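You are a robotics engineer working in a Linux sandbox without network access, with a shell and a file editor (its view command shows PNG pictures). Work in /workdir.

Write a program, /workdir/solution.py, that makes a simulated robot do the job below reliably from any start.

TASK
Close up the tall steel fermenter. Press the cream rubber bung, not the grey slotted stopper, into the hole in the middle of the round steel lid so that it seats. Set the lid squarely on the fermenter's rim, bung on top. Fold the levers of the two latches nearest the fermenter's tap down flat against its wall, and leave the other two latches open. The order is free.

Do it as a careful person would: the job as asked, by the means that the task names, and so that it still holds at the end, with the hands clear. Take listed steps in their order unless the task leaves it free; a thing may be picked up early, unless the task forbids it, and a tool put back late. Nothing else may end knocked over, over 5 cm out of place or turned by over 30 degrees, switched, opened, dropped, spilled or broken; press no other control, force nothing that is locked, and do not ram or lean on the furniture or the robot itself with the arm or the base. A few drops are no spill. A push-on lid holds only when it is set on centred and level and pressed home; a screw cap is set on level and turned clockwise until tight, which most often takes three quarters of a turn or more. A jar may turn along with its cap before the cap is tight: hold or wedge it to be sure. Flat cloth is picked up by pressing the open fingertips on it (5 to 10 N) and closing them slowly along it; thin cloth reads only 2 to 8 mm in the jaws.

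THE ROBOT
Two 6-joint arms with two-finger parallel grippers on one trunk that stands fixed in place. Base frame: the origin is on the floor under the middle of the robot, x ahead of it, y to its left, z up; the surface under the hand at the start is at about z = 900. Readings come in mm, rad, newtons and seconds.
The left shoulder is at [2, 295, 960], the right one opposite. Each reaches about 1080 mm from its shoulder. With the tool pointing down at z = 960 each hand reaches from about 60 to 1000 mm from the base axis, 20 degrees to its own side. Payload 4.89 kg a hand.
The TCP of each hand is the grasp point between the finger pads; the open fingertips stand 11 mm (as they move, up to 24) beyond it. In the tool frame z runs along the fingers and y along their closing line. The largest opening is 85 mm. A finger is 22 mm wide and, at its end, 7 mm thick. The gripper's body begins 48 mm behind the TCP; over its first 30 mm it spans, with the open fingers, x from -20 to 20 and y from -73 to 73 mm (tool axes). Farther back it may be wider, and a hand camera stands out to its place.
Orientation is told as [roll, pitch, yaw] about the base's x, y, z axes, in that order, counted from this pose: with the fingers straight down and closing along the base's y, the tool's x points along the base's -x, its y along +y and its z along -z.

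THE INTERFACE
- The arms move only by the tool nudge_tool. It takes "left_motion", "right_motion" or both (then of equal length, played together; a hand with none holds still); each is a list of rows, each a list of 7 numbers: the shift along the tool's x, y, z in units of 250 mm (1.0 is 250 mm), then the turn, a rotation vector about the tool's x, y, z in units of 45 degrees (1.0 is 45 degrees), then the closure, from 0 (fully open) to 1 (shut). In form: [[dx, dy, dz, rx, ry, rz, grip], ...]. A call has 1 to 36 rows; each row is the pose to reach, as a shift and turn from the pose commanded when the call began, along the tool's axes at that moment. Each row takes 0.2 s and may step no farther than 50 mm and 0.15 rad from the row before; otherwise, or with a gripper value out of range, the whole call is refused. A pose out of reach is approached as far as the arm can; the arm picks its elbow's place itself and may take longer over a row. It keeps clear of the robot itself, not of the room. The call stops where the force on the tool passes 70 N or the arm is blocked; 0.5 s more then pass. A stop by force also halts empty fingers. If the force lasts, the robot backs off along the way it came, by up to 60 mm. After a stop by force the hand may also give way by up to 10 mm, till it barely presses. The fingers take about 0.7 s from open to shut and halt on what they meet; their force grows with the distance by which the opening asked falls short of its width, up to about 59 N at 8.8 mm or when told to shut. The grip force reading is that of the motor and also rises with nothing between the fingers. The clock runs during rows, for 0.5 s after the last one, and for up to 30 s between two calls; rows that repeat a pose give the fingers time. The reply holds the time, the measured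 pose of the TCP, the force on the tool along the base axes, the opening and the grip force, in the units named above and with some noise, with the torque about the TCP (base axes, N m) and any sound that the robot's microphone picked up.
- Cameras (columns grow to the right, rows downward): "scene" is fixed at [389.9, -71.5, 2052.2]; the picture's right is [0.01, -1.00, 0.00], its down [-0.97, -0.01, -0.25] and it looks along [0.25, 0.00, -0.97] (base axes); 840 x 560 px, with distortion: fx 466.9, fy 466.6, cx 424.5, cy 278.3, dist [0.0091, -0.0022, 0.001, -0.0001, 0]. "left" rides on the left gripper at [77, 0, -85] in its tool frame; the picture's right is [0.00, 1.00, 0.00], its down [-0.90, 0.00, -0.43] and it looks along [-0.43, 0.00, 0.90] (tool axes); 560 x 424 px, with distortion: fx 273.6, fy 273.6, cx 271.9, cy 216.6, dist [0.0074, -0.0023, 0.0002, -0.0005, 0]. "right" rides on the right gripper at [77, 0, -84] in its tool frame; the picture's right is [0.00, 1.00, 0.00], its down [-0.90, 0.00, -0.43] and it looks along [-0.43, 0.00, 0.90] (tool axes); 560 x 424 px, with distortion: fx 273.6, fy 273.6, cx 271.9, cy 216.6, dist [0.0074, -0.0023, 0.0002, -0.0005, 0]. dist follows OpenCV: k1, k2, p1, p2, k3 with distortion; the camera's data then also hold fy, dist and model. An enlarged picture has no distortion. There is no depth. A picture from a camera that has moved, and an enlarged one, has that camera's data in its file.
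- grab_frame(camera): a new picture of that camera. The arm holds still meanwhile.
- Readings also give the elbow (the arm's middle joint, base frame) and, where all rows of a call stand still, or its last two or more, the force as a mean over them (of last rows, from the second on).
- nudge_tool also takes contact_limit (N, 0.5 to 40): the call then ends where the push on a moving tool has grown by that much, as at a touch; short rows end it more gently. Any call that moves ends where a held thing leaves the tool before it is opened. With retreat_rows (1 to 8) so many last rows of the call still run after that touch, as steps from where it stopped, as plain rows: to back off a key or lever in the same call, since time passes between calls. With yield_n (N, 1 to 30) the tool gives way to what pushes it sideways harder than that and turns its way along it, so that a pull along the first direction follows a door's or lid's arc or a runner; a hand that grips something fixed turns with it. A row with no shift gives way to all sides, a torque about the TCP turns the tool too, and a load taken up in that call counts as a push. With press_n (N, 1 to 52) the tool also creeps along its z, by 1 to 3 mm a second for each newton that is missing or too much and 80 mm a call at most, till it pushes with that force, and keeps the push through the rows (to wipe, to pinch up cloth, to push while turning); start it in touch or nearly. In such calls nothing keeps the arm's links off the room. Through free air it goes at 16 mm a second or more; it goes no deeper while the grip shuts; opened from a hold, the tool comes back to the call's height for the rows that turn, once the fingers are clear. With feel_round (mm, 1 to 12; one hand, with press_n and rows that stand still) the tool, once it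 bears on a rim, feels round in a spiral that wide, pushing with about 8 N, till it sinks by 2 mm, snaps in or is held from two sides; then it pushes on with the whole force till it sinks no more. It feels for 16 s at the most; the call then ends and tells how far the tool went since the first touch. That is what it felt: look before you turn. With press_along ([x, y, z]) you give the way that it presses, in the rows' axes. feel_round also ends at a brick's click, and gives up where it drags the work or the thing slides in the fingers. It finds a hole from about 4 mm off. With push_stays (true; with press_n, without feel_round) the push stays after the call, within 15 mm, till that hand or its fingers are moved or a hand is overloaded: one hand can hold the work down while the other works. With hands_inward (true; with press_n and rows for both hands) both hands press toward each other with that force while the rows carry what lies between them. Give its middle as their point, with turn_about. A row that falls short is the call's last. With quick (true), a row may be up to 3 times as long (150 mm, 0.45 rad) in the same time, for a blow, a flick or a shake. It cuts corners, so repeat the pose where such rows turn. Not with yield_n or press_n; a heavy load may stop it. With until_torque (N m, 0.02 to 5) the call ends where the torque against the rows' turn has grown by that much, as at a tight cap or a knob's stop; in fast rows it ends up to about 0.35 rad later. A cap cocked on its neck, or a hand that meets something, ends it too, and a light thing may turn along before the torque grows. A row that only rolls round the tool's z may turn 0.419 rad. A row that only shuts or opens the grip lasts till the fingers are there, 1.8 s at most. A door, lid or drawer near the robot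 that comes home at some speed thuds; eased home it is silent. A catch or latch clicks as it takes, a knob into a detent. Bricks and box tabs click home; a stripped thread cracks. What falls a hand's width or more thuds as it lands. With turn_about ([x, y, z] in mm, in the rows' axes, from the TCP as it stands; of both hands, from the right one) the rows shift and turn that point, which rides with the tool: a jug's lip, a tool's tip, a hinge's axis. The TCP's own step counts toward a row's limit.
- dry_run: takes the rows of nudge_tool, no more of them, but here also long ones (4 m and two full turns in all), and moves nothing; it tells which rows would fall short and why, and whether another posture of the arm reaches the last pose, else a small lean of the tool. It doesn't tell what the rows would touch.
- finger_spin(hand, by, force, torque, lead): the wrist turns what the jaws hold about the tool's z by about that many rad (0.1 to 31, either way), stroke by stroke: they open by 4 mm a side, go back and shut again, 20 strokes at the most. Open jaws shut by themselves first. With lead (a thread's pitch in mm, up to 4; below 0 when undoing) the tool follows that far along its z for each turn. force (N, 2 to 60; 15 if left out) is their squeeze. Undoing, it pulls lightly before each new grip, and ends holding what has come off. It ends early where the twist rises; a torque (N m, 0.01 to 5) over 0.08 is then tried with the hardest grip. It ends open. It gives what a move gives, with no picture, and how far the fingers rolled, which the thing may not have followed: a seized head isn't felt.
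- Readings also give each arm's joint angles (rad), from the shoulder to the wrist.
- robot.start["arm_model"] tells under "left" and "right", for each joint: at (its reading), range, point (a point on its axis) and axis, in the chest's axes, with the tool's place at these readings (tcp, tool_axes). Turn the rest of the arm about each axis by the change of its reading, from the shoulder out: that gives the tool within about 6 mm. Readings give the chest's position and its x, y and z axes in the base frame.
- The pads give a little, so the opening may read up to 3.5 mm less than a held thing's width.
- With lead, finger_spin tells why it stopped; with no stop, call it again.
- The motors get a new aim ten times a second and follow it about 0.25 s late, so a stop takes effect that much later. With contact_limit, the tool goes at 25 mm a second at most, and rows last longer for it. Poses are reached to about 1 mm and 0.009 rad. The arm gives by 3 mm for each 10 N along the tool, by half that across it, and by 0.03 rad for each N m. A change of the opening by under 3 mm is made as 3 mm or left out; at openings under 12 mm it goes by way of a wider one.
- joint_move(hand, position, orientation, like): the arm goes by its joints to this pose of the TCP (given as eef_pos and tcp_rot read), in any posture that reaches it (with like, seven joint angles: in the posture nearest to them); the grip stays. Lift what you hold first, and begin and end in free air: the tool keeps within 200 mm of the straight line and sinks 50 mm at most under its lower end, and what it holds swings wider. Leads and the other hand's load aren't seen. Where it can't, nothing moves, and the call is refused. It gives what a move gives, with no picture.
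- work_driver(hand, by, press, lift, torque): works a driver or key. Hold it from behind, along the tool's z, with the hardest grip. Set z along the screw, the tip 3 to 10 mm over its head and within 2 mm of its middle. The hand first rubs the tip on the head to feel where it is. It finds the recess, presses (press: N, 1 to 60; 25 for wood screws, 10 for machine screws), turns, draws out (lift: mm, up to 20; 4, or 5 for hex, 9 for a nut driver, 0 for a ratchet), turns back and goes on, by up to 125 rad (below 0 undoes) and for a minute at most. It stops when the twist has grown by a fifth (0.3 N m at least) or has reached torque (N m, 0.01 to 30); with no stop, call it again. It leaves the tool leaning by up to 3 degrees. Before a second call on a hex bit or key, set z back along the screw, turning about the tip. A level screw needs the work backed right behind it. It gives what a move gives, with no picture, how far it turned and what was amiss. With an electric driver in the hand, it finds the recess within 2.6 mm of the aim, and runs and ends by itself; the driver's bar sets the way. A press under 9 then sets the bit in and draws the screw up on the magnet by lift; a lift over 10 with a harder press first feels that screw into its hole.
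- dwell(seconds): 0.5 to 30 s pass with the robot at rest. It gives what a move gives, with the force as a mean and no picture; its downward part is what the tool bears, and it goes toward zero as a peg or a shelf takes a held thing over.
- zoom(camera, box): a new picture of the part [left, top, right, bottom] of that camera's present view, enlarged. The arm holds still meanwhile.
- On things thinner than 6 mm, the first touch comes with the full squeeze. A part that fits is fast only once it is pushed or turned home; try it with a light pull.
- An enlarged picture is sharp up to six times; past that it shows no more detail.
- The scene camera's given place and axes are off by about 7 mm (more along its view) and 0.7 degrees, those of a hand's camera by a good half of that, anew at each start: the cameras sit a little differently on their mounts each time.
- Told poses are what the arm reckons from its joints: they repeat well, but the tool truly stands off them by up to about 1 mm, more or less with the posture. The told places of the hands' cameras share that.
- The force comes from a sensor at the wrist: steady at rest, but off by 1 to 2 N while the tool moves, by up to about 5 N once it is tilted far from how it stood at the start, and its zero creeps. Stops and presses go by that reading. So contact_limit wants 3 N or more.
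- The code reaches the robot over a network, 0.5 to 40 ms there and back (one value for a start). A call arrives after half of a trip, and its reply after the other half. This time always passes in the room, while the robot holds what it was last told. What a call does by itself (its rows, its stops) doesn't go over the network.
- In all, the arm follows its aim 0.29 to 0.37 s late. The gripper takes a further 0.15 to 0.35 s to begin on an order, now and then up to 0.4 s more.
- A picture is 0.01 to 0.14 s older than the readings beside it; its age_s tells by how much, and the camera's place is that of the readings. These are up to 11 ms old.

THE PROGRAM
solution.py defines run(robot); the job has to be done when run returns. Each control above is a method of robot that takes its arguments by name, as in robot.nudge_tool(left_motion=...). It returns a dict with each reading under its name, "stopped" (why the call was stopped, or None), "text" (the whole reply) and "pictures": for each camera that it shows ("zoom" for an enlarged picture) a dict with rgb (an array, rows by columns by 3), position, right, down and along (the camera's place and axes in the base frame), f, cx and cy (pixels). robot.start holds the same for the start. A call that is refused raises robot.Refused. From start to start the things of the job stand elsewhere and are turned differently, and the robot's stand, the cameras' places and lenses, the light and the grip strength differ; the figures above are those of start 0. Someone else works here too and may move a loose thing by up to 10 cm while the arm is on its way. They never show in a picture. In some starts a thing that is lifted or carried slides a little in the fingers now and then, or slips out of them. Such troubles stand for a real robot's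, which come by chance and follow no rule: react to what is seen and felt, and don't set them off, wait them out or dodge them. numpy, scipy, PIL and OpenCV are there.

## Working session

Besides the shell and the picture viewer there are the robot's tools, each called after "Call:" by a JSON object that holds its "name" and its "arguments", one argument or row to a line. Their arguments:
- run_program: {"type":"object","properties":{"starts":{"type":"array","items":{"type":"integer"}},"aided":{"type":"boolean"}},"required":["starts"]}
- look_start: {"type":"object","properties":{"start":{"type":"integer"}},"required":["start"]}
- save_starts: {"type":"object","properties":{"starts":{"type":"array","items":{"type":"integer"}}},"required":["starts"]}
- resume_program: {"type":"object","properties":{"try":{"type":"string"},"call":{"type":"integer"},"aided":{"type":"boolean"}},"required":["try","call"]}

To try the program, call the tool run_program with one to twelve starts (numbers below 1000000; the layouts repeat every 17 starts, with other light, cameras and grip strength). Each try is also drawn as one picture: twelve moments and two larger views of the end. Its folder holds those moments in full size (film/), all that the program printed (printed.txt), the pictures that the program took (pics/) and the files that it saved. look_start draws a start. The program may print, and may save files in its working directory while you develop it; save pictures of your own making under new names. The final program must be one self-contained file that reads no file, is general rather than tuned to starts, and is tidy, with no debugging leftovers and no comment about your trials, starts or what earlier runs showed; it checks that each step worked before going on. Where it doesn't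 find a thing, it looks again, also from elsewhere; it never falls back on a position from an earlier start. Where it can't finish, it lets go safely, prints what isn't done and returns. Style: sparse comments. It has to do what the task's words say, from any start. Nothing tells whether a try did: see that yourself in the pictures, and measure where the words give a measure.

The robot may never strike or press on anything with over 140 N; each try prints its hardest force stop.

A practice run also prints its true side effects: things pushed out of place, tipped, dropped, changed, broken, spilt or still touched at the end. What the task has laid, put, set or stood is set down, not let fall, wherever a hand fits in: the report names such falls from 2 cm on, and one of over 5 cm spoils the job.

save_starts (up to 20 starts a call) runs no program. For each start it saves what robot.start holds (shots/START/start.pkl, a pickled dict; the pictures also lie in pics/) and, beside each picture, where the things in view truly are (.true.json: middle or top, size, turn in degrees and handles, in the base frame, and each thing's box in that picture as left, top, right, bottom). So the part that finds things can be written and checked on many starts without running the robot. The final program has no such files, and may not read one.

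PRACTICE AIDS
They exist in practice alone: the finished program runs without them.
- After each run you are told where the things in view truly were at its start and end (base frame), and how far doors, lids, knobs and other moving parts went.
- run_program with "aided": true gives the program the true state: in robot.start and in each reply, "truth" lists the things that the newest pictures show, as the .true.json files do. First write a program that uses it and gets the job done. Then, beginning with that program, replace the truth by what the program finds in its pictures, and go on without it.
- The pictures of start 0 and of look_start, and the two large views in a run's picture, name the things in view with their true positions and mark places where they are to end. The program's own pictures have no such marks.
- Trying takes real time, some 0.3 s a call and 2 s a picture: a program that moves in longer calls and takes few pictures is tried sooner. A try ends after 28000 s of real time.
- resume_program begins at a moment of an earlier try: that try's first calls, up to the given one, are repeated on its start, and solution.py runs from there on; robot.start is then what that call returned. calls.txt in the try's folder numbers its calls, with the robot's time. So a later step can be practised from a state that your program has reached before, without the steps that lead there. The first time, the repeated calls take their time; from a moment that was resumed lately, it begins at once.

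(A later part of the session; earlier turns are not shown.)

```bash
cd /workdir; sed -n 780,1100p solution.py; ls runs | tail -20
```

```text
        return self.scene(self.rim - 50 * UP, 540)

    def measure_fermenter(self):
        self.park()
        scales = np.arange(0.96, 1.041, 0.005)
        for width in (540, 480, 620):
            self.rim = self.search(find_rim, RIM_HEIGHT, "the fermenter")
            self.park()
            view = self.scene(self.rim - 50 * UP, width)
            outlines = scaled(rim_outline(azimuth(self.rim - view.origin)), scales)
            self.rim, score, number = match(view, self.rim, outlines, 25, 0.5)[0]
            self.seen_rim = view.origin + (self.rim - view.origin) / scales[number]
            self.latches = find_latches(view, self.seen_rim)
            if score > 0.6 and self.latches:
                return
        raise Trouble("the fermenter's rim, latches and tap could not be made out")

    def offset(self, outline, expected, reach=35):
        """How far a round thing is from where it is expected, counted from the rim; None if it isn't seen."""
        centre = self.seen_rim + expected
        for width in (440, 540):
            view = self.scene(centre, width + 2 * max(reach - 35, 0))
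            outlines = scaled(outline(azimuth(centre - view.origin)), np.arange(0.99, 1.011, 0.005))
            place, score, number = match(view, centre, outlines, reach, 0.5)[0]
            if score > 0.5:
                return place - centre
        return None

    def bung_over_rim(self):
        """Place and line of sight of the bung, counted from where it should end; None if it isn't up there."""
        view = self.fermenter_view()
        centre = self.seen_rim + (SEATED_HEIGHT - LID_OVERLAP) * UP
        for place in find_bung(view, centre, 115):
            if apart(place, centre) < 115:
                return place - centre, (view.origin - place) / (view.origin - place)[2]
        return None

    def bung_on_bench(self, arm):
        for _ in range(3):
            self.bung = self.prepare(arm, find_bung, SEATED_HEIGHT, self.bung, "the bung in the lid")
            top = self.hover(arm, find_bung, SEATED_HEIGHT, self.bung)
            if top is not None:
                self.bung, self.lid = top, at_height(top, self.table + HOLE_HEIGHT)
                return top
            self.bung = self.search(find_bung, SEATED_HEIGHT, "the bung in the lid")
        raise Trouble("the lid could not be measured")

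    def top_aloft(self, shift):
        return self.rim + (SEATED_HEIGHT - LID_OVERLAP) * UP + shift

    def reach_round_bung(self, arm, top, sight):
        """Feels for the lid beside the bung, whose top lies on the line of sight, and leaves the open fingers
        on both sides of the bung. Gives the true place of its top, or None if the lid isn't felt."""
        axes = tool(arm.bearing(top) - 20 * arm.side * (top[2] < self.table + 100), LID_TILT)
        arm.jaws(READY)
        for _ in range(3):
            touch = top - (SEATED_HEIGHT - LID_HEIGHT - 4) * UP - axes @ LOWER_CORNER
            arm.go(touch + 50 * UP, axes)
            if not (arm.go(touch + 8 * UP, axes, step=10, contact_limit=4)
                    or arm.lower_to_touch(touch - 10 * UP, axes, 3)):
                break
            higher = arm.position[2] - touch[2]
            top = top + higher * sight
            if abs(higher) < 3:
                arm.go(at_height(touch, arm.position[2] + 4.2), axes)
                return top
        return None

    def take_lid(self, arm, top, sight=UP):
        """Lifts the lid a little by the bung; gives the place of its foot in the tool frame, or None if it stays."""
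        top = self.reach_round_bung(arm, top, sight)
        if top is not None:
            empty = arm.steady_force()
            arm.jaws(0)
            held = (top - SEATED_HEIGHT * UP - arm.position) @ arm.axes
            arm.lift(15, step=4)
            weight = (empty - arm.steady_force())[2]
            if arm.holding and weight > 2.2:
                return held
            if arm.holding:
                arm.lower_to_touch(arm.position - 16 * UP, arm.axes)
        arm.release(50)
        return None

    def carry_lid(self, arm, held, foot, axes, **options):
        if not arm.holding or arm.go(foot - axes @ held, axes, **options) or not arm.holding:
            raise Mishap

    def aim_lid(self, arm, held):
        """Corrects the rim's place by where the held lid is seen; gives the size of the correction."""
        error = self.offset(lid_outline, arm.position + arm.axes @ held - self.rim)
        if error is None:
            raise Mishap
        self.rim = self.rim - error
        return np.linalg.norm(error)

    def before_rim(self):
        """The place beside the fermenter where the lid goes up and down."""
        return self.rim + LIFT_DISTANCE * radial(azimuth(self.lid - self.rim)) + LID_CLEARANCE * UP

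    def follow_rim(self):
        """Keeps up with the open fermenter if it has been shifted; tells whether its rim is seen."""
        moved = self.offset(rim_outline, 0 * UP, 110)
        if moved is not None:
            self.rim, self.seen_rim = self.rim + moved, self.seen_rim + moved
        return moved is not None

    def raise_lid(self, arm, held):
        """Brings the lid from the bench, or off the fermenter, to where both it and the rim can be seen."""
        foot = arm.position + arm.axes @ held
        if foot[2] < self.table + 100:
            self.follow_rim()
            clear = self.keep_off(foot, LIFT_DISTANCE)
        else:
            clear = at_height(foot, self.rim[2] + LID_CLEARANCE)
        self.carry_lid(arm, held, clear, arm.axes, step=15)
        self.carry_lid(arm, held, self.before_rim(), tool(arm.bearing(self.rim), LID_TILT), step=25, turn=0.08)
        if not self.follow_rim():
            raise Mishap
        self.aim_lid(arm, held)

    def lower_lid(self, arm, held, wary):
        """Brings the lid down on the rim; tells whether it sits there. If wary, a lever must be seen in its place
        first, and the lid must be felt to sink over the rim."""
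        axes = tool(arm.bearing(self.rim), LID_TILT)
        self.carry_lid(arm, held, self.rim + LID_CLEARANCE * UP, axes, step=25)
        if wary and match_around(self.fermenter_view(), self.seen_rim, OPEN_LEVER, self.latches).max() < 0.4:
            return False
        self.aim_lid(arm, held)
        if arm.go(self.rim + 8 * UP - axes @ held, axes, step=10, contact_limit=7):
            return False
        for _ in range(4):
            if self.aim_lid(arm, held) < 4:
                self.carry_lid(arm, held, self.rim + 5 * UP, axes)
                arm.lower_to_touch(self.rim - (LID_OVERLAP + 10) * UP - axes @ held, axes, 7)
                foot = arm.position + arm.axes @ held
                if not arm.holding or foot[2] - self.rim[2] > (-2.5 if wary else 3):
                    return False
                self.aim_lid(arm, held)
                if apart(foot, self.rim) < 2:
                    return True
            self.carry_lid(arm, held, self.rim + 8 * UP, axes, step=10)
        return False

    def land_lid(self, arm, held):
        for wary in (True, False):
            self.raise_lid(arm, held)
            if self.lower_lid(arm, held, wary):
                arm.release(45)
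                return
        raise Mishap

    def put_lid_back(self, arm, held):
        foot, aside = arm.position + arm.axes @ held, self.before_rim()
        if apart(foot, self.rim) < LIFT_DISTANCE - 20 and foot[2] > self.table + 100:
            arm.go(at_height(foot, aside[2]) - arm.axes @ held, step=10)
            arm.go(aside - arm.axes @ held, step=25)
        foot = at_height(arm.position + arm.axes @ held, self.table)
        if not arm.go(foot + 25 * UP - arm.axes @ held, step=20):
            arm.lower_to_touch(foot - 10 * UP - arm.axes @ held, arm.axes, 7)
        self.bung = foot
        arm.release(50)

    def popped(self):
        return self.link.last_heard("snap", "pop") == "pop"

    def reseat_bung(self):
        """Presses the bung home again, up on the fermenter, if it was heard to pop out of its seat."""
        for _ in range(3):
            aloft = self.bung_over_rim() if self.popped() else None
            if aloft is None:
                return
            arm = self.arm_for(self.rim)
            axes = tool(arm.bearing(self.rim), LID_TILT)
            touch = self.rim + (RESTING_HEIGHT - LID_OVERLAP) * UP + aloft[0] - axes @ SHUT_CORNER
            arm.go(touch + 50 * UP, axes)
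            arm.press(touch, axes)
            arm.park()

    def lid_is_on(self):
        error = self.offset(lid_outline, -LID_OVERLAP * UP)
        return error is not None and np.linalg.norm(error) < 6

    def lid_aside(self):
        """Like bung_over_rim, but keeps up with the fermenter if it has been shifted along with its lid."""
        self.reseat_bung()
        aloft = self.bung_over_rim() or self.bung_over_rim()
        if aloft is None:
            raise Trouble("the lid is no longer seen on the fermenter")
        shift, sight = aloft
        if np.linalg.norm(shift) > 3:
            view = self.fermenter_view()
            if match_levers(view, self.seen_rim + shift).max() > match_levers(view, self.seen_rim).max() + 0.05:
                self.rim, self.seen_rim = self.rim + shift, self.seen_rim + shift
                self.latches = find_latches(view, self.seen_rim) or self.latches
                return 0 * shift, sight
        return shift, sight

    def keep_lid_centred(self):
        """Slides the lid back to the middle of the rim if it has crept aside."""
        for allowed in (3, 4, 5):
            shift, sight = self.lid_aside()
            if np.linalg.norm(shift) < allowed:
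                return
            arm = self.arm_for(self.rim)
            top = self.reach_round_bung(arm, self.top_aloft(shift), sight)
            if top is not None:
                arm.jaws(0)
                arm.go(arm.position + (self.rim - top) * FLAT, step=2, contact_limit=8)
            arm.release(45)
            arm.park()
        if np.linalg.norm(self.lid_aside()[0]) > 6:
            raise Trouble("the lid would not stay in the middle of the rim")

    def set_lid(self):
        aloft = None
        for _ in range(6):
            if aloft is None:
                self.measure_fermenter()
                arm = self.arm_for(self.rim)
                held = self.take_lid(arm, self.bung_on_bench(arm))
                if held is None:
                    self.work_bung_in(arm, True)
                    continue
            else:
                held = self.take_lid(arm, self.top_aloft(aloft[0]), aloft[1])
            try:
                if held is not None:
                    self.land_lid(arm, held)
            except Mishap:
                if arm.holding:
                    self.put_lid_back(arm, held)
                else:
                    self.bung = arm.position
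                    arm.release(45)
            self.park()
            jolted = self.popped()
            self.reseat_bung()
            aloft = self.bung_over_rim()
            if not jolted and aloft is not None and np.linalg.norm(aloft[0]) < 5 and self.lid_is_on():
                return
        raise Trouble("the lid would not sit on the rim")

    # The latches

    def has_moved(self):
        aloft = self.bung_over_rim()
        return aloft is not None and np.linalg.norm(aloft[0]) > 7

    def fold(self, latch, inward):
        """Pushes a lever down along its arc with shut fingers; tells whether it clicked home."""
        out = radial(latch)
        arm = self.arm_for(out)
        axes = tool(latch - 180, LATCH_TILT)
        pivot = self.rim + (PIVOT_RADIUS - inward) * out - PIVOT_DEPTH * UP

        def at(angle):
            way = radial(angle) * (38 + 0.14 * max(angle, 0))
            return pivot + way[0] * out + way[1] * UP - axes @ UPPER_CORNER

        arm.grip = 1.0
        clicked = False
        if not (arm.go(at(38) + 60 * out + 45 * UP, axes) or self.has_moved()
                or arm.go(at(38), axes, step=10, contact_limit=6)):
            free = arm.steady_force()
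            for angle in (24, 10, -10, -30, -42, -52, -58, -63, -67, -71, -75, -79):
                clicks = self.link.sounds.count("click")
                stop = arm.go(at(angle), axes, step=3)
                clicked = self.link.sounds.count("click") > clicks
                if stop or clicked and angle < -45 or (arm.reading("wrist_force") - free) @ out > 6:
                    break
        arm.go(arm.position + 50 * out, step=10)
        arm.lift(100)
        arm.park()
        return clicked

    def lever_showing(self, number):
        return match_around(self.fermenter_view(), self.seen_rim, LEVER_TIP, self.latches)[number]

    def close_latch(self, number):
        """Tells whether the lever clicked and stayed down: it is out of sight, or a second push finds it shut."""
        showing, clicked = self.lever_showing(number), False
        for inward in (0, 1.5, 4, -2):
            self.keep_lid_centred()
            before, clicked = clicked, self.fold(self.latches[number], inward)
            if before and not clicked or clicked and self.lever_showing(number) < max(0.7 * showing, 0.35):
                return True
        return False

    def close_latches(self):
        self.latches = find_latches(self.fermenter_view(), self.seen_rim) or self.latches
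        shut = [self.close_latch(number) for number in (0, 1)]
        if not all(shut):
            raise Trouble(f"{shut.count(False)} of the two did not click shut")

    def check(self):
        self.keep_lid_centred()
        if self.popped():
            raise Trouble("the bung has come out of its seat")
        if not self.lid_is_on():
            raise Trouble("the lid is no longer seen where it was set on the rim")


def run(robot):
    job = Job(robot)
    steps = {"seating the bung": job.seat_bung, "setting the lid on": job.set_lid,
             "folding the latches": job.close_latches, "making sure that lid and bung still sit": job.check}
    try:
        for name in list(steps):
            steps[name]()
            del steps[name]
    except (Trouble, robot.Refused) as trouble:
        print(f"Not done: {', '.join(steps)} ({trouble}).")
        job.let_go()
042_start409
042_start410
042_start411
042_start412
042_start413
042_start414
042_start415
042_start416
043_start130466
043_start23840
043_start272093
043_start348851
043_start451320
043_start5171
043_start580779
043_start61007
043_start663104
043_start794238
043_start918655
043_start99512
```

```bash
cd /workdir; sed -n 28,52p runs/043_start272093/calls.txt | cut -c1-220; echo; sed -n 28,52p runs/043_start580779/calls.txt | cut -c1-220; ls runs/043_start272093 runs/043_start272093/pics | head -60; ls dev
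```

```text
28 28.4 s grab_frame
29 28.6 s zoom
30 30.2 s nudge_tool
31 30.2 s grab_frame
32 30.6 s zoom
33 33.8 s nudge_tool
34 36.0 s nudge_tool
35 37.6 s nudge_tool
36 41.6 s nudge_tool
37 41.6 s grab_frame
38 42.0 s zoom
39 42.0 s grab_frame
40 42.1 s zoom
41 44.0 s nudge_tool
42 45.2 s nudge_tool
43 46.8 s nudge_tool
44 48.0 s nudge_tool
45 49.3 s nudge_tool
46 53.5 s nudge_tool
47 54.7 s nudge_tool
48 59.7 s nudge_tool
49 61.5 s nudge_tool
50 63.0 s nudge_tool
51 64.2 s nudge_tool
52 65.8 s nudge_tool

28 29.2 s grab_frame
29 29.3 s zoom
30 31.1 s nudge_tool
31 31.1 s grab_frame
32 31.4 s zoom
33 34.7 s nudge_tool
34 37.3 s nudge_tool
35 39.0 s nudge_tool
36 43.2 s nudge_tool
37 43.2 s grab_frame
38 43.4 s zoom
39 43.5 s grab_frame
40 43.7 s zoom
41 45.7 s nudge_tool
42 47.0 s nudge_tool
43 48.7 s nudge_tool
44 50.0 s nudge_tool
45 51.7 s nudge_tool
46 51.7 s grab_frame
47 52.0 s zoom
48 52.1 s grab_frame
49 52.2 s zoom
50 54.3 s nudge_tool
51 55.6 s nudge_tool
52 57.3 s nudge_tool
runs/043_start272093:
calls.txt
film
film.png
pics
printed.txt
solution.py

runs/043_start272093/pics:
000_left.json
000_left.png
000_right.json
000_right.png
000_scene.json
000_scene.png
004_scene.json
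004_scene.png
005_scene.json
005_scene.png
006_scene.json
006_scene.png
007_scene.json
007_scene.png
008_zoom.json
008_zoom.png
010_left.json
010_left.png
011_zoom.json
011_zoom.png
014_left.json
014_left.png
015_zoom.json
015_zoom.png
017_left.json
017_left.png
018_zoom.json
018_zoom.png
020_left.json
020_left.png
021_zoom.json
021_zoom.png
024_left.json
024_left.png
025_zoom.json
025_zoom.png
027_left.json
027_left.png
028_zoom.json
028_zoom.png
032_left.json
032_left.png
033_zoom.json
033_zoom.png
035_left.json
035_left.png
036_zoom.json
036_zoom.png
043_left.json
043_left.png
044_zoom.json
T.json
base.py
build.sh
e1.py
e2.py
e3.py
e4.py
e5.py
e6.py
e7.py
e8.py
expo.py
final_29.py
kin.py
margins.py
mont.py
over.pkl
pic.py
sol.py
sol_020.py
sol_v1.py
sol_v2.py
sol_v3.py
t1.py
t10.py
t11.py
t12.py
t13.py
t14.py
t15.py
t16.py
t17.py
t18.py
t19.py
t2.py
t20.py
t202.py
t205.py
t3.py
t4.py
t5.py
t6.py
t7.py
t8.py
t9.py
vis.py
```

```bash
cd /workdir; cat > solution.py <<'EOF'
import numpy as np
def run(robot):
    s = robot.start
    for side in ("left", "right"):
        print(side, s[side + "_eef_pos"], s[side + "_width"], s[side + "_grip_force"], s[side + "_wrist_force"])
    r = robot.grab_frame(camera="scene")
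    seen = list(r.get("truth") or [])
    for cam in ("left", "right"):
        seen += list(robot.grab_frame(camera=cam).get("truth") or [])
    for t in seen:
        if "bung" in str(t) or "lid" in str(t.get("name", "")):
            print({k: v for k, v in t.items() if k != "box"})
EOF
echo ok
```

```text
ok
```

Call:
{"name": "resume_program", "arguments": {
  "try": "043_start272093",
  "call": 35,
  "aided": true
}}

```text
start 272093: the program ran to its end; ended at 38 s after 3 calls; force stops 0; side effects: bung is still touched; picture: runs/044_start272093/film.png
truly, at the start (base frame, mm): fermenter lid middle [457.0, -169.0, 915.0], turned -86.0 degrees; fermenter rim top [867.0, -63.0, 1217.0], turned -90.0 degrees; front right lid latch middle [779.0, -191.0, 1188.0], turned to 100.0 degrees (shut 0.0, open 100.0); front left lid latch middle [739.0, 25.0, 1188.0], turned to 100.0 degrees (shut 0.0, open 100.0); front left latch bail middle [731.0, 31.0, 1227.0], turned to -118.0 degrees (shut 0.0, open -118.0); front right latch bail middle [773.0, -199.0, 1227.0], turned to -118.0 degrees (shut 0.0, open -118.0); drilled bung middle [500.0, 130.0, 912.0], turned -90.0 degrees
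truly, at the end (base frame, mm): fermenter lid middle [457.0, -169.0, 915.0], turned -86.0 degrees; fermenter rim top [867.0, -63.0, 1217.0], turned -90.0 degrees; front right lid latch middle [779.0, -191.0, 1188.0], turned to 100.0 degrees (shut 0.0, open 100.0); front left lid latch middle [739.0, 25.0, 1188.0], turned to 100.0 degrees (shut 0.0, open 100.0); drilled bung middle [500.0, 129.0, 953.0], turned -90.0 degrees; pint glass middle [690.0, 180.0, 975.0], turned -90.0 degrees; airlock middle [675.0, 332.0, 915.0], turned -99.0 degrees; airlock bell middle [694.0, 329.0, 913.0], turned -99.0 degrees; fermenter valve lever middle [713.0, -69.0, 1019.0], turned to 0.0 degrees (shut 0.0, open 90.0); airlock cap middle [729.0, 323.0, 916.0], turned -99.0 degrees; front left latch bail middle [731.0, 31.0, 1227.0], turned to -118.0 degrees (shut 0.0, open -118.0); fermenter middle [838.0, -73.0, 1058.0], turned -71.0 degrees
truly, parts that move: front right lid latch turns from 0 (shut) to 100 (open) degrees: 100 at the start, 100 to 100 on the way, 100 at the end; front left lid latch turns from 0 (shut) to 100 (open) degrees: 100 at the start, 100 to 100 on the way, 100 at the end; front left latch bail turns from 0 (shut) to -118 (open) degrees: -118 at the start, -118 to -118 on the way, -118 at the end; front right latch bail turns from 0 (shut) to -118 (open) degrees: -118 at the start, -118 to -118 on the way, -118 at the end; fermenter valve lever turns from 0 (shut) to 90 (open) degrees: 0 at the start, 0 to 0 on the way, 0 at the end
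left [500.6, 129.4, 975.5] 34.0 16.3 [0.4, 0.7, -0.3]
right [299.5, -429.8, 1300.1] 85.2 0.0 [0.0, -0.1, -0.1]
{'name': 'fermenter lid', 'centre': [457.0, -169.0, 915.0], 'size': [268.0, 268.0, 31.0], 'yaw': -86.0, 'tilt': 0, 'foot_top_z': [900.0, 931.0]}
{'name': 'front right lid latch', 'centre': [779.0, -191.0, 1188.0], 'handles': [[770.0, -203.0, 1193.0]], 'moves': 'turns', 'axis': [-0.82, 0.57, 0.0], 'pivot': [789.0, -175.0, 1183.0], 'now': 100.0, 'shut_open': [0.0, 100.0]}
{'name': 'front left lid latch', 'centre': [739.0, 25.0, 1188.0], 'handles': [[727.0, 34.0, 1193.0]], 'moves': 'turns', 'axis': [0.57, 0.82, 0.0], 'pivot': [755.0, 15.0, 1183.0], 'now': 100.0, 'shut_open': [0.0, 100.0]}
{'name': 'drilled bung', 'centre': [500.0, 129.0, 953.0], 'size': [36.0, 36.0, 25.0], 'yaw': -90.0, 'tilt': 2, 'foot_top_z': [940.0, 967.0]}
{'name': 'fermenter lid', 'centre': [457.0, -169.0, 915.0], 'size': [268.0, 268.0, 31.0], 'yaw': -86.0, 'tilt': 0, 'foot_top_z': [900.0, 931.0]}
{'name': 'front right lid latch', 'centre': [779.0, -191.0, 1188.0], 'handles': [[770.0, -203.0, 1193.0]], 'moves': 'turns', 'axis': [-0.82, 0.57, 0.0], 'pivot': [789.0, -175.0, 1183.0], 'now': 100.0, 'shut_open': [0.0, 100.0]}
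{'name': 'front left lid latch', 'centre': [739.0, 25.0, 1188.0], 'handles': [[727.0, 34.0, 1193.0]], 'moves': 'turns', 'axis': [0.57, 0.82, 0.0], 'pivot': [755.0, 15.0, 1183.0], 'now': 100.0, 'shut_open': [0.0, 100.0]}
{'name': 'drilled bung', 'centre': [500.0, 129.0, 953.0], 'size': [36.0, 36.0, 25.0], 'yaw': -90.0, 'tilt': 2, 'foot_top_z': [940.0, 967.0]}
{'name': 'fermenter lid', 'centre': [457.0, -169.0, 915.0], 'size': [268.0, 268.0, 31.0], 'yaw': -86.0, 'tilt': 0, 'foot_top_z': [900.0, 931.0]}
{'name': 'front right lid latch', 'centre': [779.0, -191.0, 1188.0], 'handles': [[770.0, -203.0, 1193.0]], 'moves': 'turns', 'axis': [-0.82, 0.57, 0.0], 'pivot': [789.0, -175.0, 1183.0], 'now': 100.0, 'shut_open': [0.0, 100.0]}
{'name': 'front left lid latch', 'centre': [739.0, 25.0, 1188.0], 'handles': [[727.0, 34.0, 1193.0]], 'moves': 'turns', 'axis': [0.57, 0.82, 0.0], 'pivot': [755.0, 15.0, 1183.0], 'now': 100.0, 'shut_open': [0.0, 100.0]}
{'name': 'drilled bung', 'centre': [500.0, 129.0, 953.0], 'size': [36.0, 36.0, 25.0], 'yaw': -90.0, 'tilt': 2, 'foot_top_z': [940.0, 967.0]}
```

Call:
{"name": "resume_program", "arguments": {
  "try": "043_start272093",
  "call": 36,
  "aided": true
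}}

```text
start 272093: the program ran to its end; ended at 42 s after 3 calls; force stops 0; side effects: bung is still touched; picture: runs/045_start272093/film.png
truly, at the start (base frame, mm): fermenter lid middle [457.0, -169.0, 915.0], turned -86.0 degrees; fermenter rim top [867.0, -63.0, 1217.0], turned -90.0 degrees; front right lid latch middle [779.0, -191.0, 1188.0], turned to 100.0 degrees (shut 0.0, open 100.0); front left lid latch middle [739.0, 25.0, 1188.0], turned to 100.0 degrees (shut 0.0, open 100.0); front left latch bail middle [731.0, 31.0, 1227.0], turned to -118.0 degrees (shut 0.0, open -118.0); front right latch bail middle [773.0, -199.0, 1227.0], turned to -118.0 degrees (shut 0.0, open -118.0); drilled bung middle [500.0, 130.0, 912.0], turned -90.0 degrees
truly, at the end (base frame, mm): fermenter lid middle [457.0, -169.0, 915.0], turned -86.0 degrees; fermenter rim top [867.0, -63.0, 1217.0], turned -90.0 degrees; front right lid latch middle [779.0, -191.0, 1188.0], turned to 100.0 degrees (shut 0.0, open 100.0); front left lid latch middle [739.0, 25.0, 1188.0], turned to 100.0 degrees (shut 0.0, open 100.0); drilled bung middle [503.0, -169.0, 951.0], turned -90.0 degrees; fermenter valve lever middle [713.0, -69.0, 1019.0], turned to 0.0 degrees (shut 0.0, open 90.0); return hose middle [820.0, -321.0, 905.0]; front right latch bail middle [773.0, -199.0, 1227.0], turned to -118.0 degrees (shut 0.0, open -118.0); feed hose middle [833.0, -327.0, 913.0]; fermenter middle [838.0, -73.0, 1058.0], turned -71.0 degrees; front left latch bail middle [731.0, 31.0, 1227.0], turned to -118.0 degrees (shut 0.0, open -118.0); pint glass middle [690.0, 180.0, 975.0], turned -90.0 degrees; temperature controller middle [743.0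, -519.0, 926.0], turned -84.0 degrees
truly, parts that move: front right lid latch turns from 0 (shut) to 100 (open) degrees: 100 at the start, 100 to 100 on the way, 100 at the end; front left lid latch turns from 0 (shut) to 100 (open) degrees: 100 at the start, 100 to 100 on the way, 100 at the end; front left latch bail turns from 0 (shut) to -118 (open) degrees: -118 at the start, -118 to -118 on the way, -118 at the end; front right latch bail turns from 0 (shut) to -118 (open) degrees: -118 at the start, -118 to -118 on the way, -118 at the end; fermenter valve lever turns from 0 (shut) to 90 (open) degrees: 0 at the start, 0 to 0 on the way, 0 at the end
left [503.5, -168.6, 975.9] 34.0 16.6 [-0.2, 0.2, -0.1]
right [299.5, -429.9, 1300.1] 85.2 0.0 [0.1, -0.2, 0.0]
{'name': 'fermenter lid', 'centre': [457.0, -169.0, 915.0], 'size': [268.0, 268.0, 31.0], 'yaw': -86.0, 'tilt': 0, 'foot_top_z': [900.0, 931.0]}
{'name': 'front right lid latch', 'centre': [779.0, -191.0, 1188.0], 'handles': [[770.0, -203.0, 1193.0]], 'moves': 'turns', 'axis': [-0.82, 0.57, 0.0], 'pivot': [789.0, -175.0, 1183.0], 'now': 100.0, 'shut_open': [0.0, 100.0]}
{'name': 'front left lid latch', 'centre': [739.0, 25.0, 1188.0], 'handles': [[727.0, 34.0, 1193.0]], 'moves': 'turns', 'axis': [0.57, 0.82, 0.0], 'pivot': [755.0, 15.0, 1183.0], 'now': 100.0, 'shut_open': [0.0, 100.0]}
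{'name': 'drilled bung', 'centre': [503.0, -169.0, 951.0], 'size': [36.0, 36.0, 25.0], 'yaw': -90.0, 'tilt': 0, 'foot_top_z': [938.0, 963.0]}
{'name': 'fermenter lid', 'centre': [457.0, -169.0, 915.0], 'size': [268.0, 268.0, 31.0], 'yaw': -86.0, 'tilt': 0, 'foot_top_z': [900.0, 931.0]}
{'name': 'front right lid latch', 'centre': [779.0, -191.0, 1188.0], 'handles': [[770.0, -203.0, 1193.0]], 'moves': 'turns', 'axis': [-0.82, 0.57, 0.0], 'pivot': [789.0, -175.0, 1183.0], 'now': 100.0, 'shut_open': [0.0, 100.0]}
{'name': 'front left lid latch', 'centre': [739.0, 25.0, 1188.0], 'handles': [[727.0, 34.0, 1193.0]], 'moves': 'turns', 'axis': [0.57, 0.82, 0.0], 'pivot': [755.0, 15.0, 1183.0], 'now': 100.0, 'shut_open': [0.0, 100.0]}
{'name': 'drilled bung', 'centre': [503.0, -169.0, 951.0], 'size': [36.0, 36.0, 25.0], 'yaw': -90.0, 'tilt': 0, 'foot_top_z': [938.0, 963.0]}
{'name': 'fermenter lid', 'centre': [457.0, -169.0, 915.0], 'size': [268.0, 268.0, 31.0], 'yaw': -86.0, 'tilt': 0, 'foot_top_z': [900.0, 931.0]}
{'name': 'front right lid latch', 'centre': [779.0, -191.0, 1188.0], 'handles': [[770.0, -203.0, 1193.0]], 'moves': 'turns', 'axis': [-0.82, 0.57, 0.0], 'pivot': [789.0, -175.0, 1183.0], 'now': 100.0, 'shut_open': [0.0, 100.0]}
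{'name': 'front left lid latch', 'centre': [739.0, 25.0, 1188.0], 'handles': [[727.0, 34.0, 1193.0]], 'moves': 'turns', 'axis': [0.57, 0.82, 0.0], 'pivot': [755.0, 15.0, 1183.0], 'now': 100.0, 'shut_open': [0.0, 100.0]}
{'name': 'drilled bung', 'centre': [503.0, -169.0, 951.0], 'size': [36.0, 36.0, 25.0], 'yaw': -90.0, 'tilt': 0, 'foot_top_z': [938.0, 963.0]}
```

Call:
{"name": "resume_program", "arguments": {
  "try": "043_start580779",
  "call": 35,
  "aided": true
}}

```text
start 580779: the program ran to its end; ended at 39 s after 3 calls; force stops 0; side effects: bung is still touched; picture: runs/046_start580779/film.png
truly, at the start (base frame, mm): fermenter lid middle [457.0, -169.0, 915.0], turned -86.0 degrees; fermenter rim top [867.0, -63.0, 1217.0], turned -90.0 degrees; front right lid latch middle [779.0, -191.0, 1188.0], turned to 100.0 degrees (shut 0.0, open 100.0); front left lid latch middle [739.0, 25.0, 1188.0], turned to 100.0 degrees (shut 0.0, open 100.0); front left latch bail middle [731.0, 31.0, 1227.0], turned to -118.0 degrees (shut 0.0, open -118.0); front right latch bail middle [773.0, -199.0, 1227.0], turned to -118.0 degrees (shut 0.0, open -118.0)
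truly, at the end (base frame, mm): fermenter lid middle [457.0, -169.0, 915.0], turned -86.0 degrees; fermenter rim top [867.0, -63.0, 1217.0], turned -90.0 degrees; front right lid latch middle [779.0, -191.0, 1188.0], turned to 100.0 degrees (shut 0.0, open 100.0); front left lid latch middle [739.0, 25.0, 1188.0], turned to 100.0 degrees (shut 0.0, open 100.0); drilled bung middle [500.0, 130.0, 952.0], turned -90.0 degrees; pint glass middle [690.0, 180.0, 975.0], turned -90.0 degrees; airlock middle [675.0, 332.0, 915.0], turned -99.0 degrees; airlock bell middle [694.0, 329.0, 913.0], turned -99.0 degrees; fermenter valve lever middle [713.0, -69.0, 1019.0], turned to 0.0 degrees (shut 0.0, open 90.0); airlock cap middle [729.0, 323.0, 916.0], turned -99.0 degrees; front left latch bail middle [731.0, 31.0, 1227.0], turned to -118.0 degrees (shut 0.0, open -118.0); fermenter middle [838.0, -73.0, 1058.0], turned -71.0 degrees
truly, parts that move: front right lid latch turns from 0 (shut) to 100 (open) degrees: 100 at the start, 100 to 100 on the way, 100 at the end; front left lid latch turns from 0 (shut) to 100 (open) degrees: 100 at the start, 100 to 100 on the way, 100 at the end; front left latch bail turns from 0 (shut) to -118 (open) degrees: -118 at the start, -118 to -118 on the way, -118 at the end; front right latch bail turns from 0 (shut) to -118 (open) degrees: -118 at the start, -118 to -118 on the way, -118 at the end; fermenter valve lever turns from 0 (shut) to 90 (open) degrees: 0 at the start, 0 to 0 on the way, 0 at the end
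left [499.5, 130.1, 976.7] 33.4 14.3 [-0.5, -0.2, -0.3]
right [299.4, -429.4, 1300.2] 85.1 0.1 [0.2, -0.5, 0.1]
{'name': 'fermenter lid', 'centre': [457.0, -169.0, 915.0], 'size': [268.0, 268.0, 31.0], 'yaw': -86.0, 'tilt': 0, 'foot_top_z': [900.0, 931.0]}
{'name': 'front right lid latch', 'centre': [779.0, -191.0, 1188.0], 'handles': [[770.0, -203.0, 1193.0]], 'moves': 'turns', 'axis': [-0.82, 0.57, 0.0], 'pivot': [789.0, -175.0, 1183.0], 'now': 100.0, 'shut_open': [0.0, 100.0]}
{'name': 'front left lid latch', 'centre': [739.0, 25.0, 1188.0], 'handles': [[727.0, 34.0, 1193.0]], 'moves': 'turns', 'axis': [0.57, 0.82, 0.0], 'pivot': [755.0, 15.0, 1183.0], 'now': 100.0, 'shut_open': [0.0, 100.0]}
{'name': 'drilled bung', 'centre': [500.0, 130.0, 952.0], 'size': [36.0, 36.0, 25.0], 'yaw': -90.0, 'tilt': 0, 'foot_top_z': [939.0, 964.0]}
{'name': 'fermenter lid', 'centre': [457.0, -169.0, 915.0], 'size': [268.0, 268.0, 31.0], 'yaw': -86.0, 'tilt': 0, 'foot_top_z': [900.0, 931.0]}
{'name': 'front right lid latch', 'centre': [779.0, -191.0, 1188.0], 'handles': [[770.0, -203.0, 1193.0]], 'moves': 'turns', 'axis': [-0.82, 0.57, 0.0], 'pivot': [789.0, -175.0, 1183.0], 'now': 100.0, 'shut_open': [0.0, 100.0]}
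{'name': 'front left lid latch', 'centre': [739.0, 25.0, 1188.0], 'handles': [[727.0, 34.0, 1193.0]], 'moves': 'turns', 'axis': [0.57, 0.82, 0.0], 'pivot': [755.0, 15.0, 1183.0], 'now': 100.0, 'shut_open': [0.0, 100.0]}
{'name': 'drilled bung', 'centre': [500.0, 130.0, 952.0], 'size': [36.0, 36.0, 25.0], 'yaw': -90.0, 'tilt': 0, 'foot_top_z': [939.0, 964.0]}
{'name': 'fermenter lid', 'centre': [457.0, -169.0, 915.0], 'size': [268.0, 268.0, 31.0], 'yaw': -86.0, 'tilt': 0, 'foot_top_z': [900.0, 931.0]}
{'name': 'front right lid latch', 'centre': [779.0, -191.0, 1188.0], 'handles': [[770.0, -203.0, 1193.0]], 'moves': 'turns', 'axis': [-0.82, 0.57, 0.0], 'pivot': [789.0, -175.0, 1183.0], 'now': 100.0, 'shut_open': [0.0, 100.0]}
{'name': 'front left lid latch', 'centre': [739.0, 25.0, 1188.0], 'handles': [[727.0, 34.0, 1193.0]], 'moves': 'turns', 'axis': [0.57, 0.82, 0.0], 'pivot': [755.0, 15.0, 1183.0], 'now': 100.0, 'shut_open': [0.0, 100.0]}
{'name': 'drilled bung', 'centre': [500.0, 130.0, 952.0], 'size': [36.0, 36.0, 25.0], 'yaw': -90.0, 'tilt': 0, 'foot_top_z': [939.0, 964.0]}
```

Call:
{"name": "resume_program", "arguments": {
  "try": "043_start580779",
  "call": 36,
  "aided": true
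}}

```text
start 580779: the program ran to its end; ended at 43 s after 3 calls; force stops 0; side effects: bung is still touched; picture: runs/047_start580779/film.png
truly, at the start (base frame, mm): fermenter lid middle [457.0, -169.0, 915.0], turned -86.0 degrees; fermenter rim top [867.0, -63.0, 1217.0], turned -90.0 degrees; front right lid latch middle [779.0, -191.0, 1188.0], turned to 100.0 degrees (shut 0.0, open 100.0); front left lid latch middle [739.0, 25.0, 1188.0], turned to 100.0 degrees (shut 0.0, open 100.0); front left latch bail middle [731.0, 31.0, 1227.0], turned to -118.0 degrees (shut 0.0, open -118.0); front right latch bail middle [773.0, -199.0, 1227.0], turned to -118.0 degrees (shut 0.0, open -118.0)
truly, at the end (base frame, mm): fermenter lid middle [457.0, -169.0, 915.0], turned -86.0 degrees; fermenter rim top [867.0, -63.0, 1217.0], turned -90.0 degrees; front right lid latch middle [779.0, -191.0, 1188.0], turned to 100.0 degrees (shut 0.0, open 100.0); front left lid latch middle [739.0, 25.0, 1188.0], turned to 100.0 degrees (shut 0.0, open 100.0); drilled bung middle [502.0, -168.0, 952.0], turned -90.0 degrees; fermenter valve lever middle [713.0, -69.0, 1019.0], turned to 0.0 degrees (shut 0.0, open 90.0); return hose middle [820.0, -321.0, 905.0]; front right latch bail middle [773.0, -199.0, 1227.0], turned to -118.0 degrees (shut 0.0, open -118.0); feed hose middle [833.0, -327.0, 913.0]; fermenter middle [838.0, -73.0, 1058.0], turned -71.0 degrees; front left latch bail middle [731.0, 31.0, 1227.0], turned to -118.0 degrees (shut 0.0, open -118.0); pint glass middle [690.0, 180.0, 975.0], turned -90.0 degrees; temperature controller middle [743.0, -519.0, 926.0], turned -84.0 degrees
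truly, parts that move: front right lid latch turns from 0 (shut) to 100 (open) degrees: 100 at the start, 100 to 100 on the way, 100 at the end; front left lid latch turns from 0 (shut) to 100 (open) degrees: 100 at the start, 100 to 100 on the way, 100 at the end; front left latch bail turns from 0 (shut) to -118 (open) degrees: -118 at the start, -118 to -118 on the way, -118 at the end; front right latch bail turns from 0 (shut) to -118 (open) degrees: -118 at the start, -118 to -118 on the way, -118 at the end; fermenter valve lever turns from 0 (shut) to 90 (open) degrees: 0 at the start, 0 to 0 on the way, 0 at the end
left [500.9, -168.4, 976.6] 33.4 14.3 [-0.4, 0.3, 0.4]
right [299.3, -429.5, 1300.2] 85.1 0.1 [0.1, 0.3, 0.1]
{'name': 'fermenter lid', 'centre': [457.0, -169.0, 915.0], 'size': [268.0, 268.0, 31.0], 'yaw': -86.0, 'tilt': 0, 'foot_top_z': [900.0, 931.0]}
{'name': 'front right lid latch', 'centre': [779.0, -191.0, 1188.0], 'handles': [[770.0, -203.0, 1193.0]], 'moves': 'turns', 'axis': [-0.82, 0.57, 0.0], 'pivot': [789.0, -175.0, 1183.0], 'now': 100.0, 'shut_open': [0.0, 100.0]}
{'name': 'front left lid latch', 'centre': [739.0, 25.0, 1188.0], 'handles': [[727.0, 34.0, 1193.0]], 'moves': 'turns', 'axis': [0.57, 0.82, 0.0], 'pivot': [755.0, 15.0, 1183.0], 'now': 100.0, 'shut_open': [0.0, 100.0]}
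{'name': 'drilled bung', 'centre': [502.0, -168.0, 952.0], 'size': [36.0, 36.0, 25.0], 'yaw': -90.0, 'tilt': 1, 'foot_top_z': [939.0, 964.0]}
{'name': 'fermenter lid', 'centre': [457.0, -169.0, 915.0], 'size': [268.0, 268.0, 31.0], 'yaw': -86.0, 'tilt': 0, 'foot_top_z': [900.0, 931.0]}
{'name': 'front right lid latch', 'centre': [779.0, -191.0, 1188.0], 'handles': [[770.0, -203.0, 1193.0]], 'moves': 'turns', 'axis': [-0.82, 0.57, 0.0], 'pivot': [789.0, -175.0, 1183.0], 'now': 100.0, 'shut_open': [0.0, 100.0]}
{'name': 'front left lid latch', 'centre': [739.0, 25.0, 1188.0], 'handles': [[727.0, 34.0, 1193.0]], 'moves': 'turns', 'axis': [0.57, 0.82, 0.0], 'pivot': [755.0, 15.0, 1183.0], 'now': 100.0, 'shut_open': [0.0, 100.0]}
{'name': 'drilled bung', 'centre': [502.0, -168.0, 952.0], 'size': [36.0, 36.0, 25.0], 'yaw': -90.0, 'tilt': 1, 'foot_top_z': [939.0, 964.0]}
{'name': 'fermenter lid', 'centre': [457.0, -169.0, 915.0], 'size': [268.0, 268.0, 31.0], 'yaw': -86.0, 'tilt': 0, 'foot_top_z': [900.0, 931.0]}
{'name': 'front right lid latch', 'centre': [779.0, -191.0, 1188.0], 'handles': [[770.0, -203.0, 1193.0]], 'moves': 'turns', 'axis': [-0.82, 0.57, 0.0], 'pivot': [789.0, -175.0, 1183.0], 'now': 100.0, 'shut_open': [0.0, 100.0]}
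{'name': 'front left lid latch', 'centre': [739.0, 25.0, 1188.0], 'handles': [[727.0, 34.0, 1193.0]], 'moves': 'turns', 'axis': [0.57, 0.82, 0.0], 'pivot': [755.0, 15.0, 1183.0], 'now': 100.0, 'shut_open': [0.0, 100.0]}
{'name': 'drilled bung', 'centre': [502.0, -168.0, 952.0], 'size': [36.0, 36.0, 25.0], 'yaw': -90.0, 'tilt': 1, 'foot_top_z': [939.0, 964.0]}
```

```bash
cd /workdir; cp dev/final_29.py solution.py; ls -t runs | head -5
```

```text
047_start580779
046_start580779
045_start272093
044_start272093
043_start580779
```

```bash
cd /workdir; cat > solution.py <<'EOF'
import numpy as np
def run(robot):
    s = robot.start
    side = "left"
    print(side, s[side + "_eef_pos"], s[side + "_tcp_rot"], s[side + "_width"], s[side + "_grip_force"], s[side + "_wrist_force"], s[side + "_joint angles"], s["stopped"])
    seen = list(robot.grab_frame(camera="left").get("truth") or [])
    for t in seen:
        if t["name"] in ("drilled bung", "fermenter lid"):
            print({k: v for k, v in t.items() if k != "box"})
EOF
echo ok
```

```text
ok
```

Call:
{"name": "resume_program", "arguments": {
  "try": "043_start272093",
  "call": 42,
  "aided": true
}}

```text
start 272093: the program ran to its end; ended at 43 s after 1 calls; force stops 0; side effects: bung tipped; picture: runs/048_start272093/film.png
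truly, at the start (base frame, mm): fermenter lid middle [457.0, -169.0, 915.0], turned -86.0 degrees; fermenter rim top [867.0, -63.0, 1217.0], turned -90.0 degrees; front right lid latch middle [779.0, -191.0, 1188.0], turned to 100.0 degrees (shut 0.0, open 100.0); front left lid latch middle [739.0, 25.0, 1188.0], turned to 100.0 degrees (shut 0.0, open 100.0); front left latch bail middle [731.0, 31.0, 1227.0], turned to -118.0 degrees (shut 0.0, open -118.0); front right latch bail middle [773.0, -199.0, 1227.0], turned to -118.0 degrees (shut 0.0, open -118.0); drilled bung middle [500.0, 130.0, 912.0], turned -90.0 degrees
truly, at the end (base frame, mm): fermenter lid middle [457.0, -169.0, 915.0], turned -86.0 degrees; fermenter rim top [867.0, -63.0, 1217.0], turned -90.0 degrees; front right lid latch middle [779.0, -191.0, 1188.0], turned to 100.0 degrees (shut 0.0, open 100.0); front left lid latch middle [739.0, 25.0, 1188.0], turned to 100.0 degrees (shut 0.0, open 100.0); drilled bung middle [477.0, 4.0, 917.0], turned -106.0 degrees; fermenter valve lever middle [713.0, -69.0, 1019.0], turned to 0.0 degrees (shut 0.0, open 90.0); pint glass middle [690.0, 180.0, 975.0], turned -90.0 degrees; front left latch bail middle [731.0, 31.0, 1227.0], turned to -118.0 degrees (shut 0.0, open -118.0); fermenter middle [838.0, -73.0, 1058.0], turned -71.0 degrees; front right latch bail middle [773.0, -199.0, 1227.0], turned to -118.0 degrees (shut 0.0, open -118.0); airlock middle [675.0, 332.0, 915.0], turned -99.0 degrees; airlock bell middle [694.0, 329.0, 913.0], turned -99.0 degrees
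truly, parts that move: front right lid latch turns from 0 (shut) to 100 (open) degrees: 100 at the start, 100 to 100 on the way, 100 at the end; front left lid latch turns from 0 (shut) to 100 (open) degrees: 100 at the start, 100 to 100 on the way, 100 at the end; front left latch bail turns from 0 (shut) to -118 (open) degrees: -118 at the start, -118 to -118 on the way, -118 at the end; front right latch bail turns from 0 (shut) to -118 (open) degrees: -118 at the start, -118 to -118 on the way, -118 at the end; fermenter valve lever turns from 0 (shut) to 90 (open) degrees: 0 at the start, 0 to 0 on the way, 0 at the end
left [453.8, -39.3, 972.3] [0.003, 0.011, 0.0] 31.2 0.0 [-0.2, -0.1, 0.2] [0.637, 0.311, 0.0, 1.651, 1.951, 1.567, 0.639] None
{'name': 'fermenter lid', 'centre': [457.0, -169.0, 915.0], 'size': [268.0, 268.0, 31.0], 'yaw': -86.0, 'tilt': 0, 'foot_top_z': [900.0, 931.0]}
{'name': 'drilled bung', 'centre': [477.0, 4.0, 917.0], 'size': [36.0, 36.0, 25.0], 'yaw': -106.0, 'tilt': 84, 'foot_top_z': [893.0, 940.0]}
```

Call:
{"name": "resume_program", "arguments": {
  "try": "043_start272093",
  "call": 43,
  "aided": true
}}

```text
start 272093: the program ran to its end; ended at 46 s after 1 calls; force stops 0; side effects: bung tipped; picture: runs/049_start272093/film.png
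truly, at the start (base frame, mm): fermenter lid middle [457.0, -169.0, 915.0], turned -86.0 degrees; fermenter rim top [867.0, -63.0, 1217.0], turned -90.0 degrees; front right lid latch middle [779.0, -191.0, 1188.0], turned to 100.0 degrees (shut 0.0, open 100.0); front left lid latch middle [739.0, 25.0, 1188.0], turned to 100.0 degrees (shut 0.0, open 100.0); front left latch bail middle [731.0, 31.0, 1227.0], turned to -118.0 degrees (shut 0.0, open -118.0); front right latch bail middle [773.0, -199.0, 1227.0], turned to -118.0 degrees (shut 0.0, open -118.0); drilled bung middle [500.0, 130.0, 912.0], turned -90.0 degrees
truly, at the end (base frame, mm): fermenter lid middle [457.0, -169.0, 915.0], turned -86.0 degrees; fermenter rim top [867.0, -63.0, 1217.0], turned -90.0 degrees; front right lid latch middle [779.0, -191.0, 1188.0], turned to 100.0 degrees (shut 0.0, open 100.0); front left lid latch middle [739.0, 25.0, 1188.0], turned to 100.0 degrees (shut 0.0, open 100.0); drilled bung middle [477.0, 4.0, 917.0], turned -106.0 degrees; fermenter valve lever middle [713.0, -69.0, 1019.0], turned to 0.0 degrees (shut 0.0, open 90.0); pint glass middle [690.0, 180.0, 975.0], turned -90.0 degrees; front left latch bail middle [731.0, 31.0, 1227.0], turned to -118.0 degrees (shut 0.0, open -118.0); fermenter middle [838.0, -73.0, 1058.0], turned -71.0 degrees; airlock middle [675.0, 332.0, 915.0], turned -99.0 degrees; airlock bell middle [694.0, 329.0, 913.0], turned -99.0 degrees; front right latch bail middle [773.0, -199.0, 1227.0], turned to -118.0 degrees (shut 0.0, open -118.0)
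truly, parts that move: front right lid latch turns from 0 (shut) to 100 (open) degrees: 100 at the start, 100 to 100 on the way, 100 at the end; front left lid latch turns from 0 (shut) to 100 (open) degrees: 100 at the start, 100 to 100 on the way, 100 at the end; front left latch bail turns from 0 (shut) to -118 (open) degrees: -118 at the start, -118 to -118 on the way, -118 at the end; front right latch bail turns from 0 (shut) to -118 (open) degrees: -118 at the start, -118 to -118 on the way, -118 at the end; fermenter valve lever turns from 0 (shut) to 90 (open) degrees: 0 at the start, 0 to 0 on the way, 0 at the end
left [453.9, -39.4, 953.3] [-0.004, 0.005, 0.0] 31.2 0.0 [0.2, 0.5, 0.3] [0.637, 0.325, 0.0, 1.686, 2.009, 1.566, 0.637] None
{'name': 'fermenter lid', 'centre': [457.0, -169.0, 915.0], 'size': [268.0, 268.0, 31.0], 'yaw': -86.0, 'tilt': 0, 'foot_top_z': [900.0, 931.0]}
{'name': 'drilled bung', 'centre': [477.0, 4.0, 917.0], 'size': [36.0, 36.0, 25.0], 'yaw': -106.0, 'tilt': 84, 'foot_top_z': [893.0, 940.0]}
```

Call:
{"name": "resume_program", "arguments": {
  "try": "043_start580779",
  "call": 42,
  "aided": true
}}

```text
start 580779: the program ran to its end; ended at 47 s after 1 calls; force stops 0; side effects: bung is still touched; picture: runs/050_start580779/film.png
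truly, at the start (base frame, mm): fermenter lid middle [457.0, -169.0, 915.0], turned -86.0 degrees; fermenter rim top [867.0, -63.0, 1217.0], turned -90.0 degrees; front right lid latch middle [779.0, -191.0, 1188.0], turned to 100.0 degrees (shut 0.0, open 100.0); front left lid latch middle [739.0, 25.0, 1188.0], turned to 100.0 degrees (shut 0.0, open 100.0); front left latch bail middle [731.0, 31.0, 1227.0], turned to -118.0 degrees (shut 0.0, open -118.0); front right latch bail middle [773.0, -199.0, 1227.0], turned to -118.0 degrees (shut 0.0, open -118.0)
truly, at the end (base frame, mm): fermenter lid middle [457.0, -169.0, 915.0], turned -86.0 degrees; fermenter rim top [867.0, -63.0, 1217.0], turned -90.0 degrees; front right lid latch middle [779.0, -191.0, 1188.0], turned to 100.0 degrees (shut 0.0, open 100.0); front left lid latch middle [739.0, 25.0, 1188.0], turned to 100.0 degrees (shut 0.0, open 100.0); drilled bung middle [455.0, -170.0, 950.0], turned -90.0 degrees; fermenter valve lever middle [713.0, -69.0, 1019.0], turned to 0.0 degrees (shut 0.0, open 90.0); return hose middle [820.0, -321.0, 905.0]; front right latch bail middle [773.0, -199.0, 1227.0], turned to -118.0 degrees (shut 0.0, open -118.0); feed hose middle [833.0, -327.0, 913.0]; pint glass middle [690.0, 180.0, 975.0], turned -90.0 degrees; fermenter middle [838.0, -73.0, 1058.0], turned -71.0 degrees; front left latch bail middle [731.0, 31.0, 1227.0], turned to -118.0 degrees (shut 0.0, open -118.0); temperature controller middle [743.0, -519.0, 926.0], turned -84.0 degrees
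truly, parts that move: front right lid latch turns from 0 (shut) to 100 (open) degrees: 100 at the start, 100 to 100 on the way, 100 at the end; front left lid latch turns from 0 (shut) to 100 (open) degrees: 100 at the start, 100 to 100 on the way, 100 at the end; front left latch bail turns from 0 (shut) to -118 (open) degrees: -118 at the start, -118 to -118 on the way, -118 at the end; front right latch bail turns from 0 (shut) to -118 (open) degrees: -118 at the start, -118 to -118 on the way, -118 at the end; fermenter valve lever turns from 0 (shut) to 90 (open) degrees: 0 at the start, 0 to 0 on the way, 0 at the end
left [454.1, -169.7, 973.2] [0.003, 0.0, 0.002] 35.7 25.0 [0.7, -0.6, 0.1] [0.792, 0.545, 0.0, 1.306, 1.848, 1.573, 0.794] None
{'name': 'fermenter lid', 'centre': [457.0, -169.0, 915.0], 'size': [268.0, 268.0, 31.0], 'yaw': -86.0, 'tilt': 0, 'foot_top_z': [900.0, 931.0]}
{'name': 'drilled bung', 'centre': [455.0, -170.0, 950.0], 'size': [36.0, 36.0, 25.0], 'yaw': -90.0, 'tilt': 2, 'foot_top_z': [937.0, 963.0]}
```

Call:
{"name": "resume_program", "arguments": {
  "try": "043_start580779",
  "call": 43,
  "aided": true
}}

```text
start 580779: the program ran to its end; ended at 49 s after 1 calls; force stops 0; side effects: bung is still touched; picture: runs/051_start580779/film.png
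truly, at the start (base frame, mm): fermenter lid middle [457.0, -169.0, 915.0], turned -86.0 degrees; fermenter rim top [867.0, -63.0, 1217.0], turned -90.0 degrees; front right lid latch middle [779.0, -191.0, 1188.0], turned to 100.0 degrees (shut 0.0, open 100.0); front left lid latch middle [739.0, 25.0, 1188.0], turned to 100.0 degrees (shut 0.0, open 100.0); front left latch bail middle [731.0, 31.0, 1227.0], turned to -118.0 degrees (shut 0.0, open -118.0); front right latch bail middle [773.0, -199.0, 1227.0], turned to -118.0 degrees (shut 0.0, open -118.0)
truly, at the end (base frame, mm): fermenter lid middle [457.0, -169.0, 915.0], turned -86.0 degrees; fermenter rim top [867.0, -63.0, 1217.0], turned -90.0 degrees; front right lid latch middle [779.0, -191.0, 1188.0], turned to 100.0 degrees (shut 0.0, open 100.0); front left lid latch middle [739.0, 25.0, 1188.0], turned to 100.0 degrees (shut 0.0, open 100.0); drilled bung middle [455.0, -170.0, 943.0], turned -90.0 degrees; fermenter valve lever middle [713.0, -69.0, 1019.0], turned to 0.0 degrees (shut 0.0, open 90.0); return hose middle [820.0, -321.0, 905.0]; feed hose middle [833.0, -327.0, 913.0]; front right latch bail middle [773.0, -199.0, 1227.0], turned to -118.0 degrees (shut 0.0, open -118.0); pint glass middle [690.0, 180.0, 975.0], turned -90.0 degrees; fermenter middle [838.0, -73.0, 1058.0], turned -71.0 degrees; front left latch bail middle [731.0, 31.0, 1227.0], turned to -118.0 degrees (shut 0.0, open -118.0); temperature controller middle [743.0, -519.0, 926.0], turned -84.0 degrees
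truly, parts that move: front right lid latch turns from 0 (shut) to 100 (open) degrees: 100 at the start, 100 to 100 on the way, 100 at the end; front left lid latch turns from 0 (shut) to 100 (open) degrees: 100 at the start, 100 to 100 on the way, 100 at the end; front left latch bail turns from 0 (shut) to -118 (open) degrees: -118 at the start, -118 to -118 on the way, -118 at the end; front right latch bail turns from 0 (shut) to -118 (open) degrees: -118 at the start, -118 to -118 on the way, -118 at the end; fermenter valve lever turns from 0 (shut) to 90 (open) degrees: 0 at the start, 0 to 0 on the way, 0 at the end
left [454.3, -169.6, 966.3] [0.003, 0.0, 0.002] 35.7 25.4 [-0.1, -0.7, 1.4] [0.792, 0.55, 0.0, 1.316, 1.864, 1.573, 0.794] stopped in row 5 (left hand): the force on the tool changed by as much as was asked; the commanded pose now lies on the row's line, as far along as the tool got
{'name': 'fermenter lid', 'centre': [457.0, -169.0, 915.0], 'size': [268.0, 268.0, 31.0], 'yaw': -86.0, 'tilt': 0, 'foot_top_z': [900.0, 931.0]}
{'name': 'drilled bung', 'centre': [455.0, -170.0, 943.0], 'size': [36.0, 36.0, 25.0], 'yaw': -90.0, 'tilt': 2, 'foot_top_z': [930.0, 956.0]}
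```

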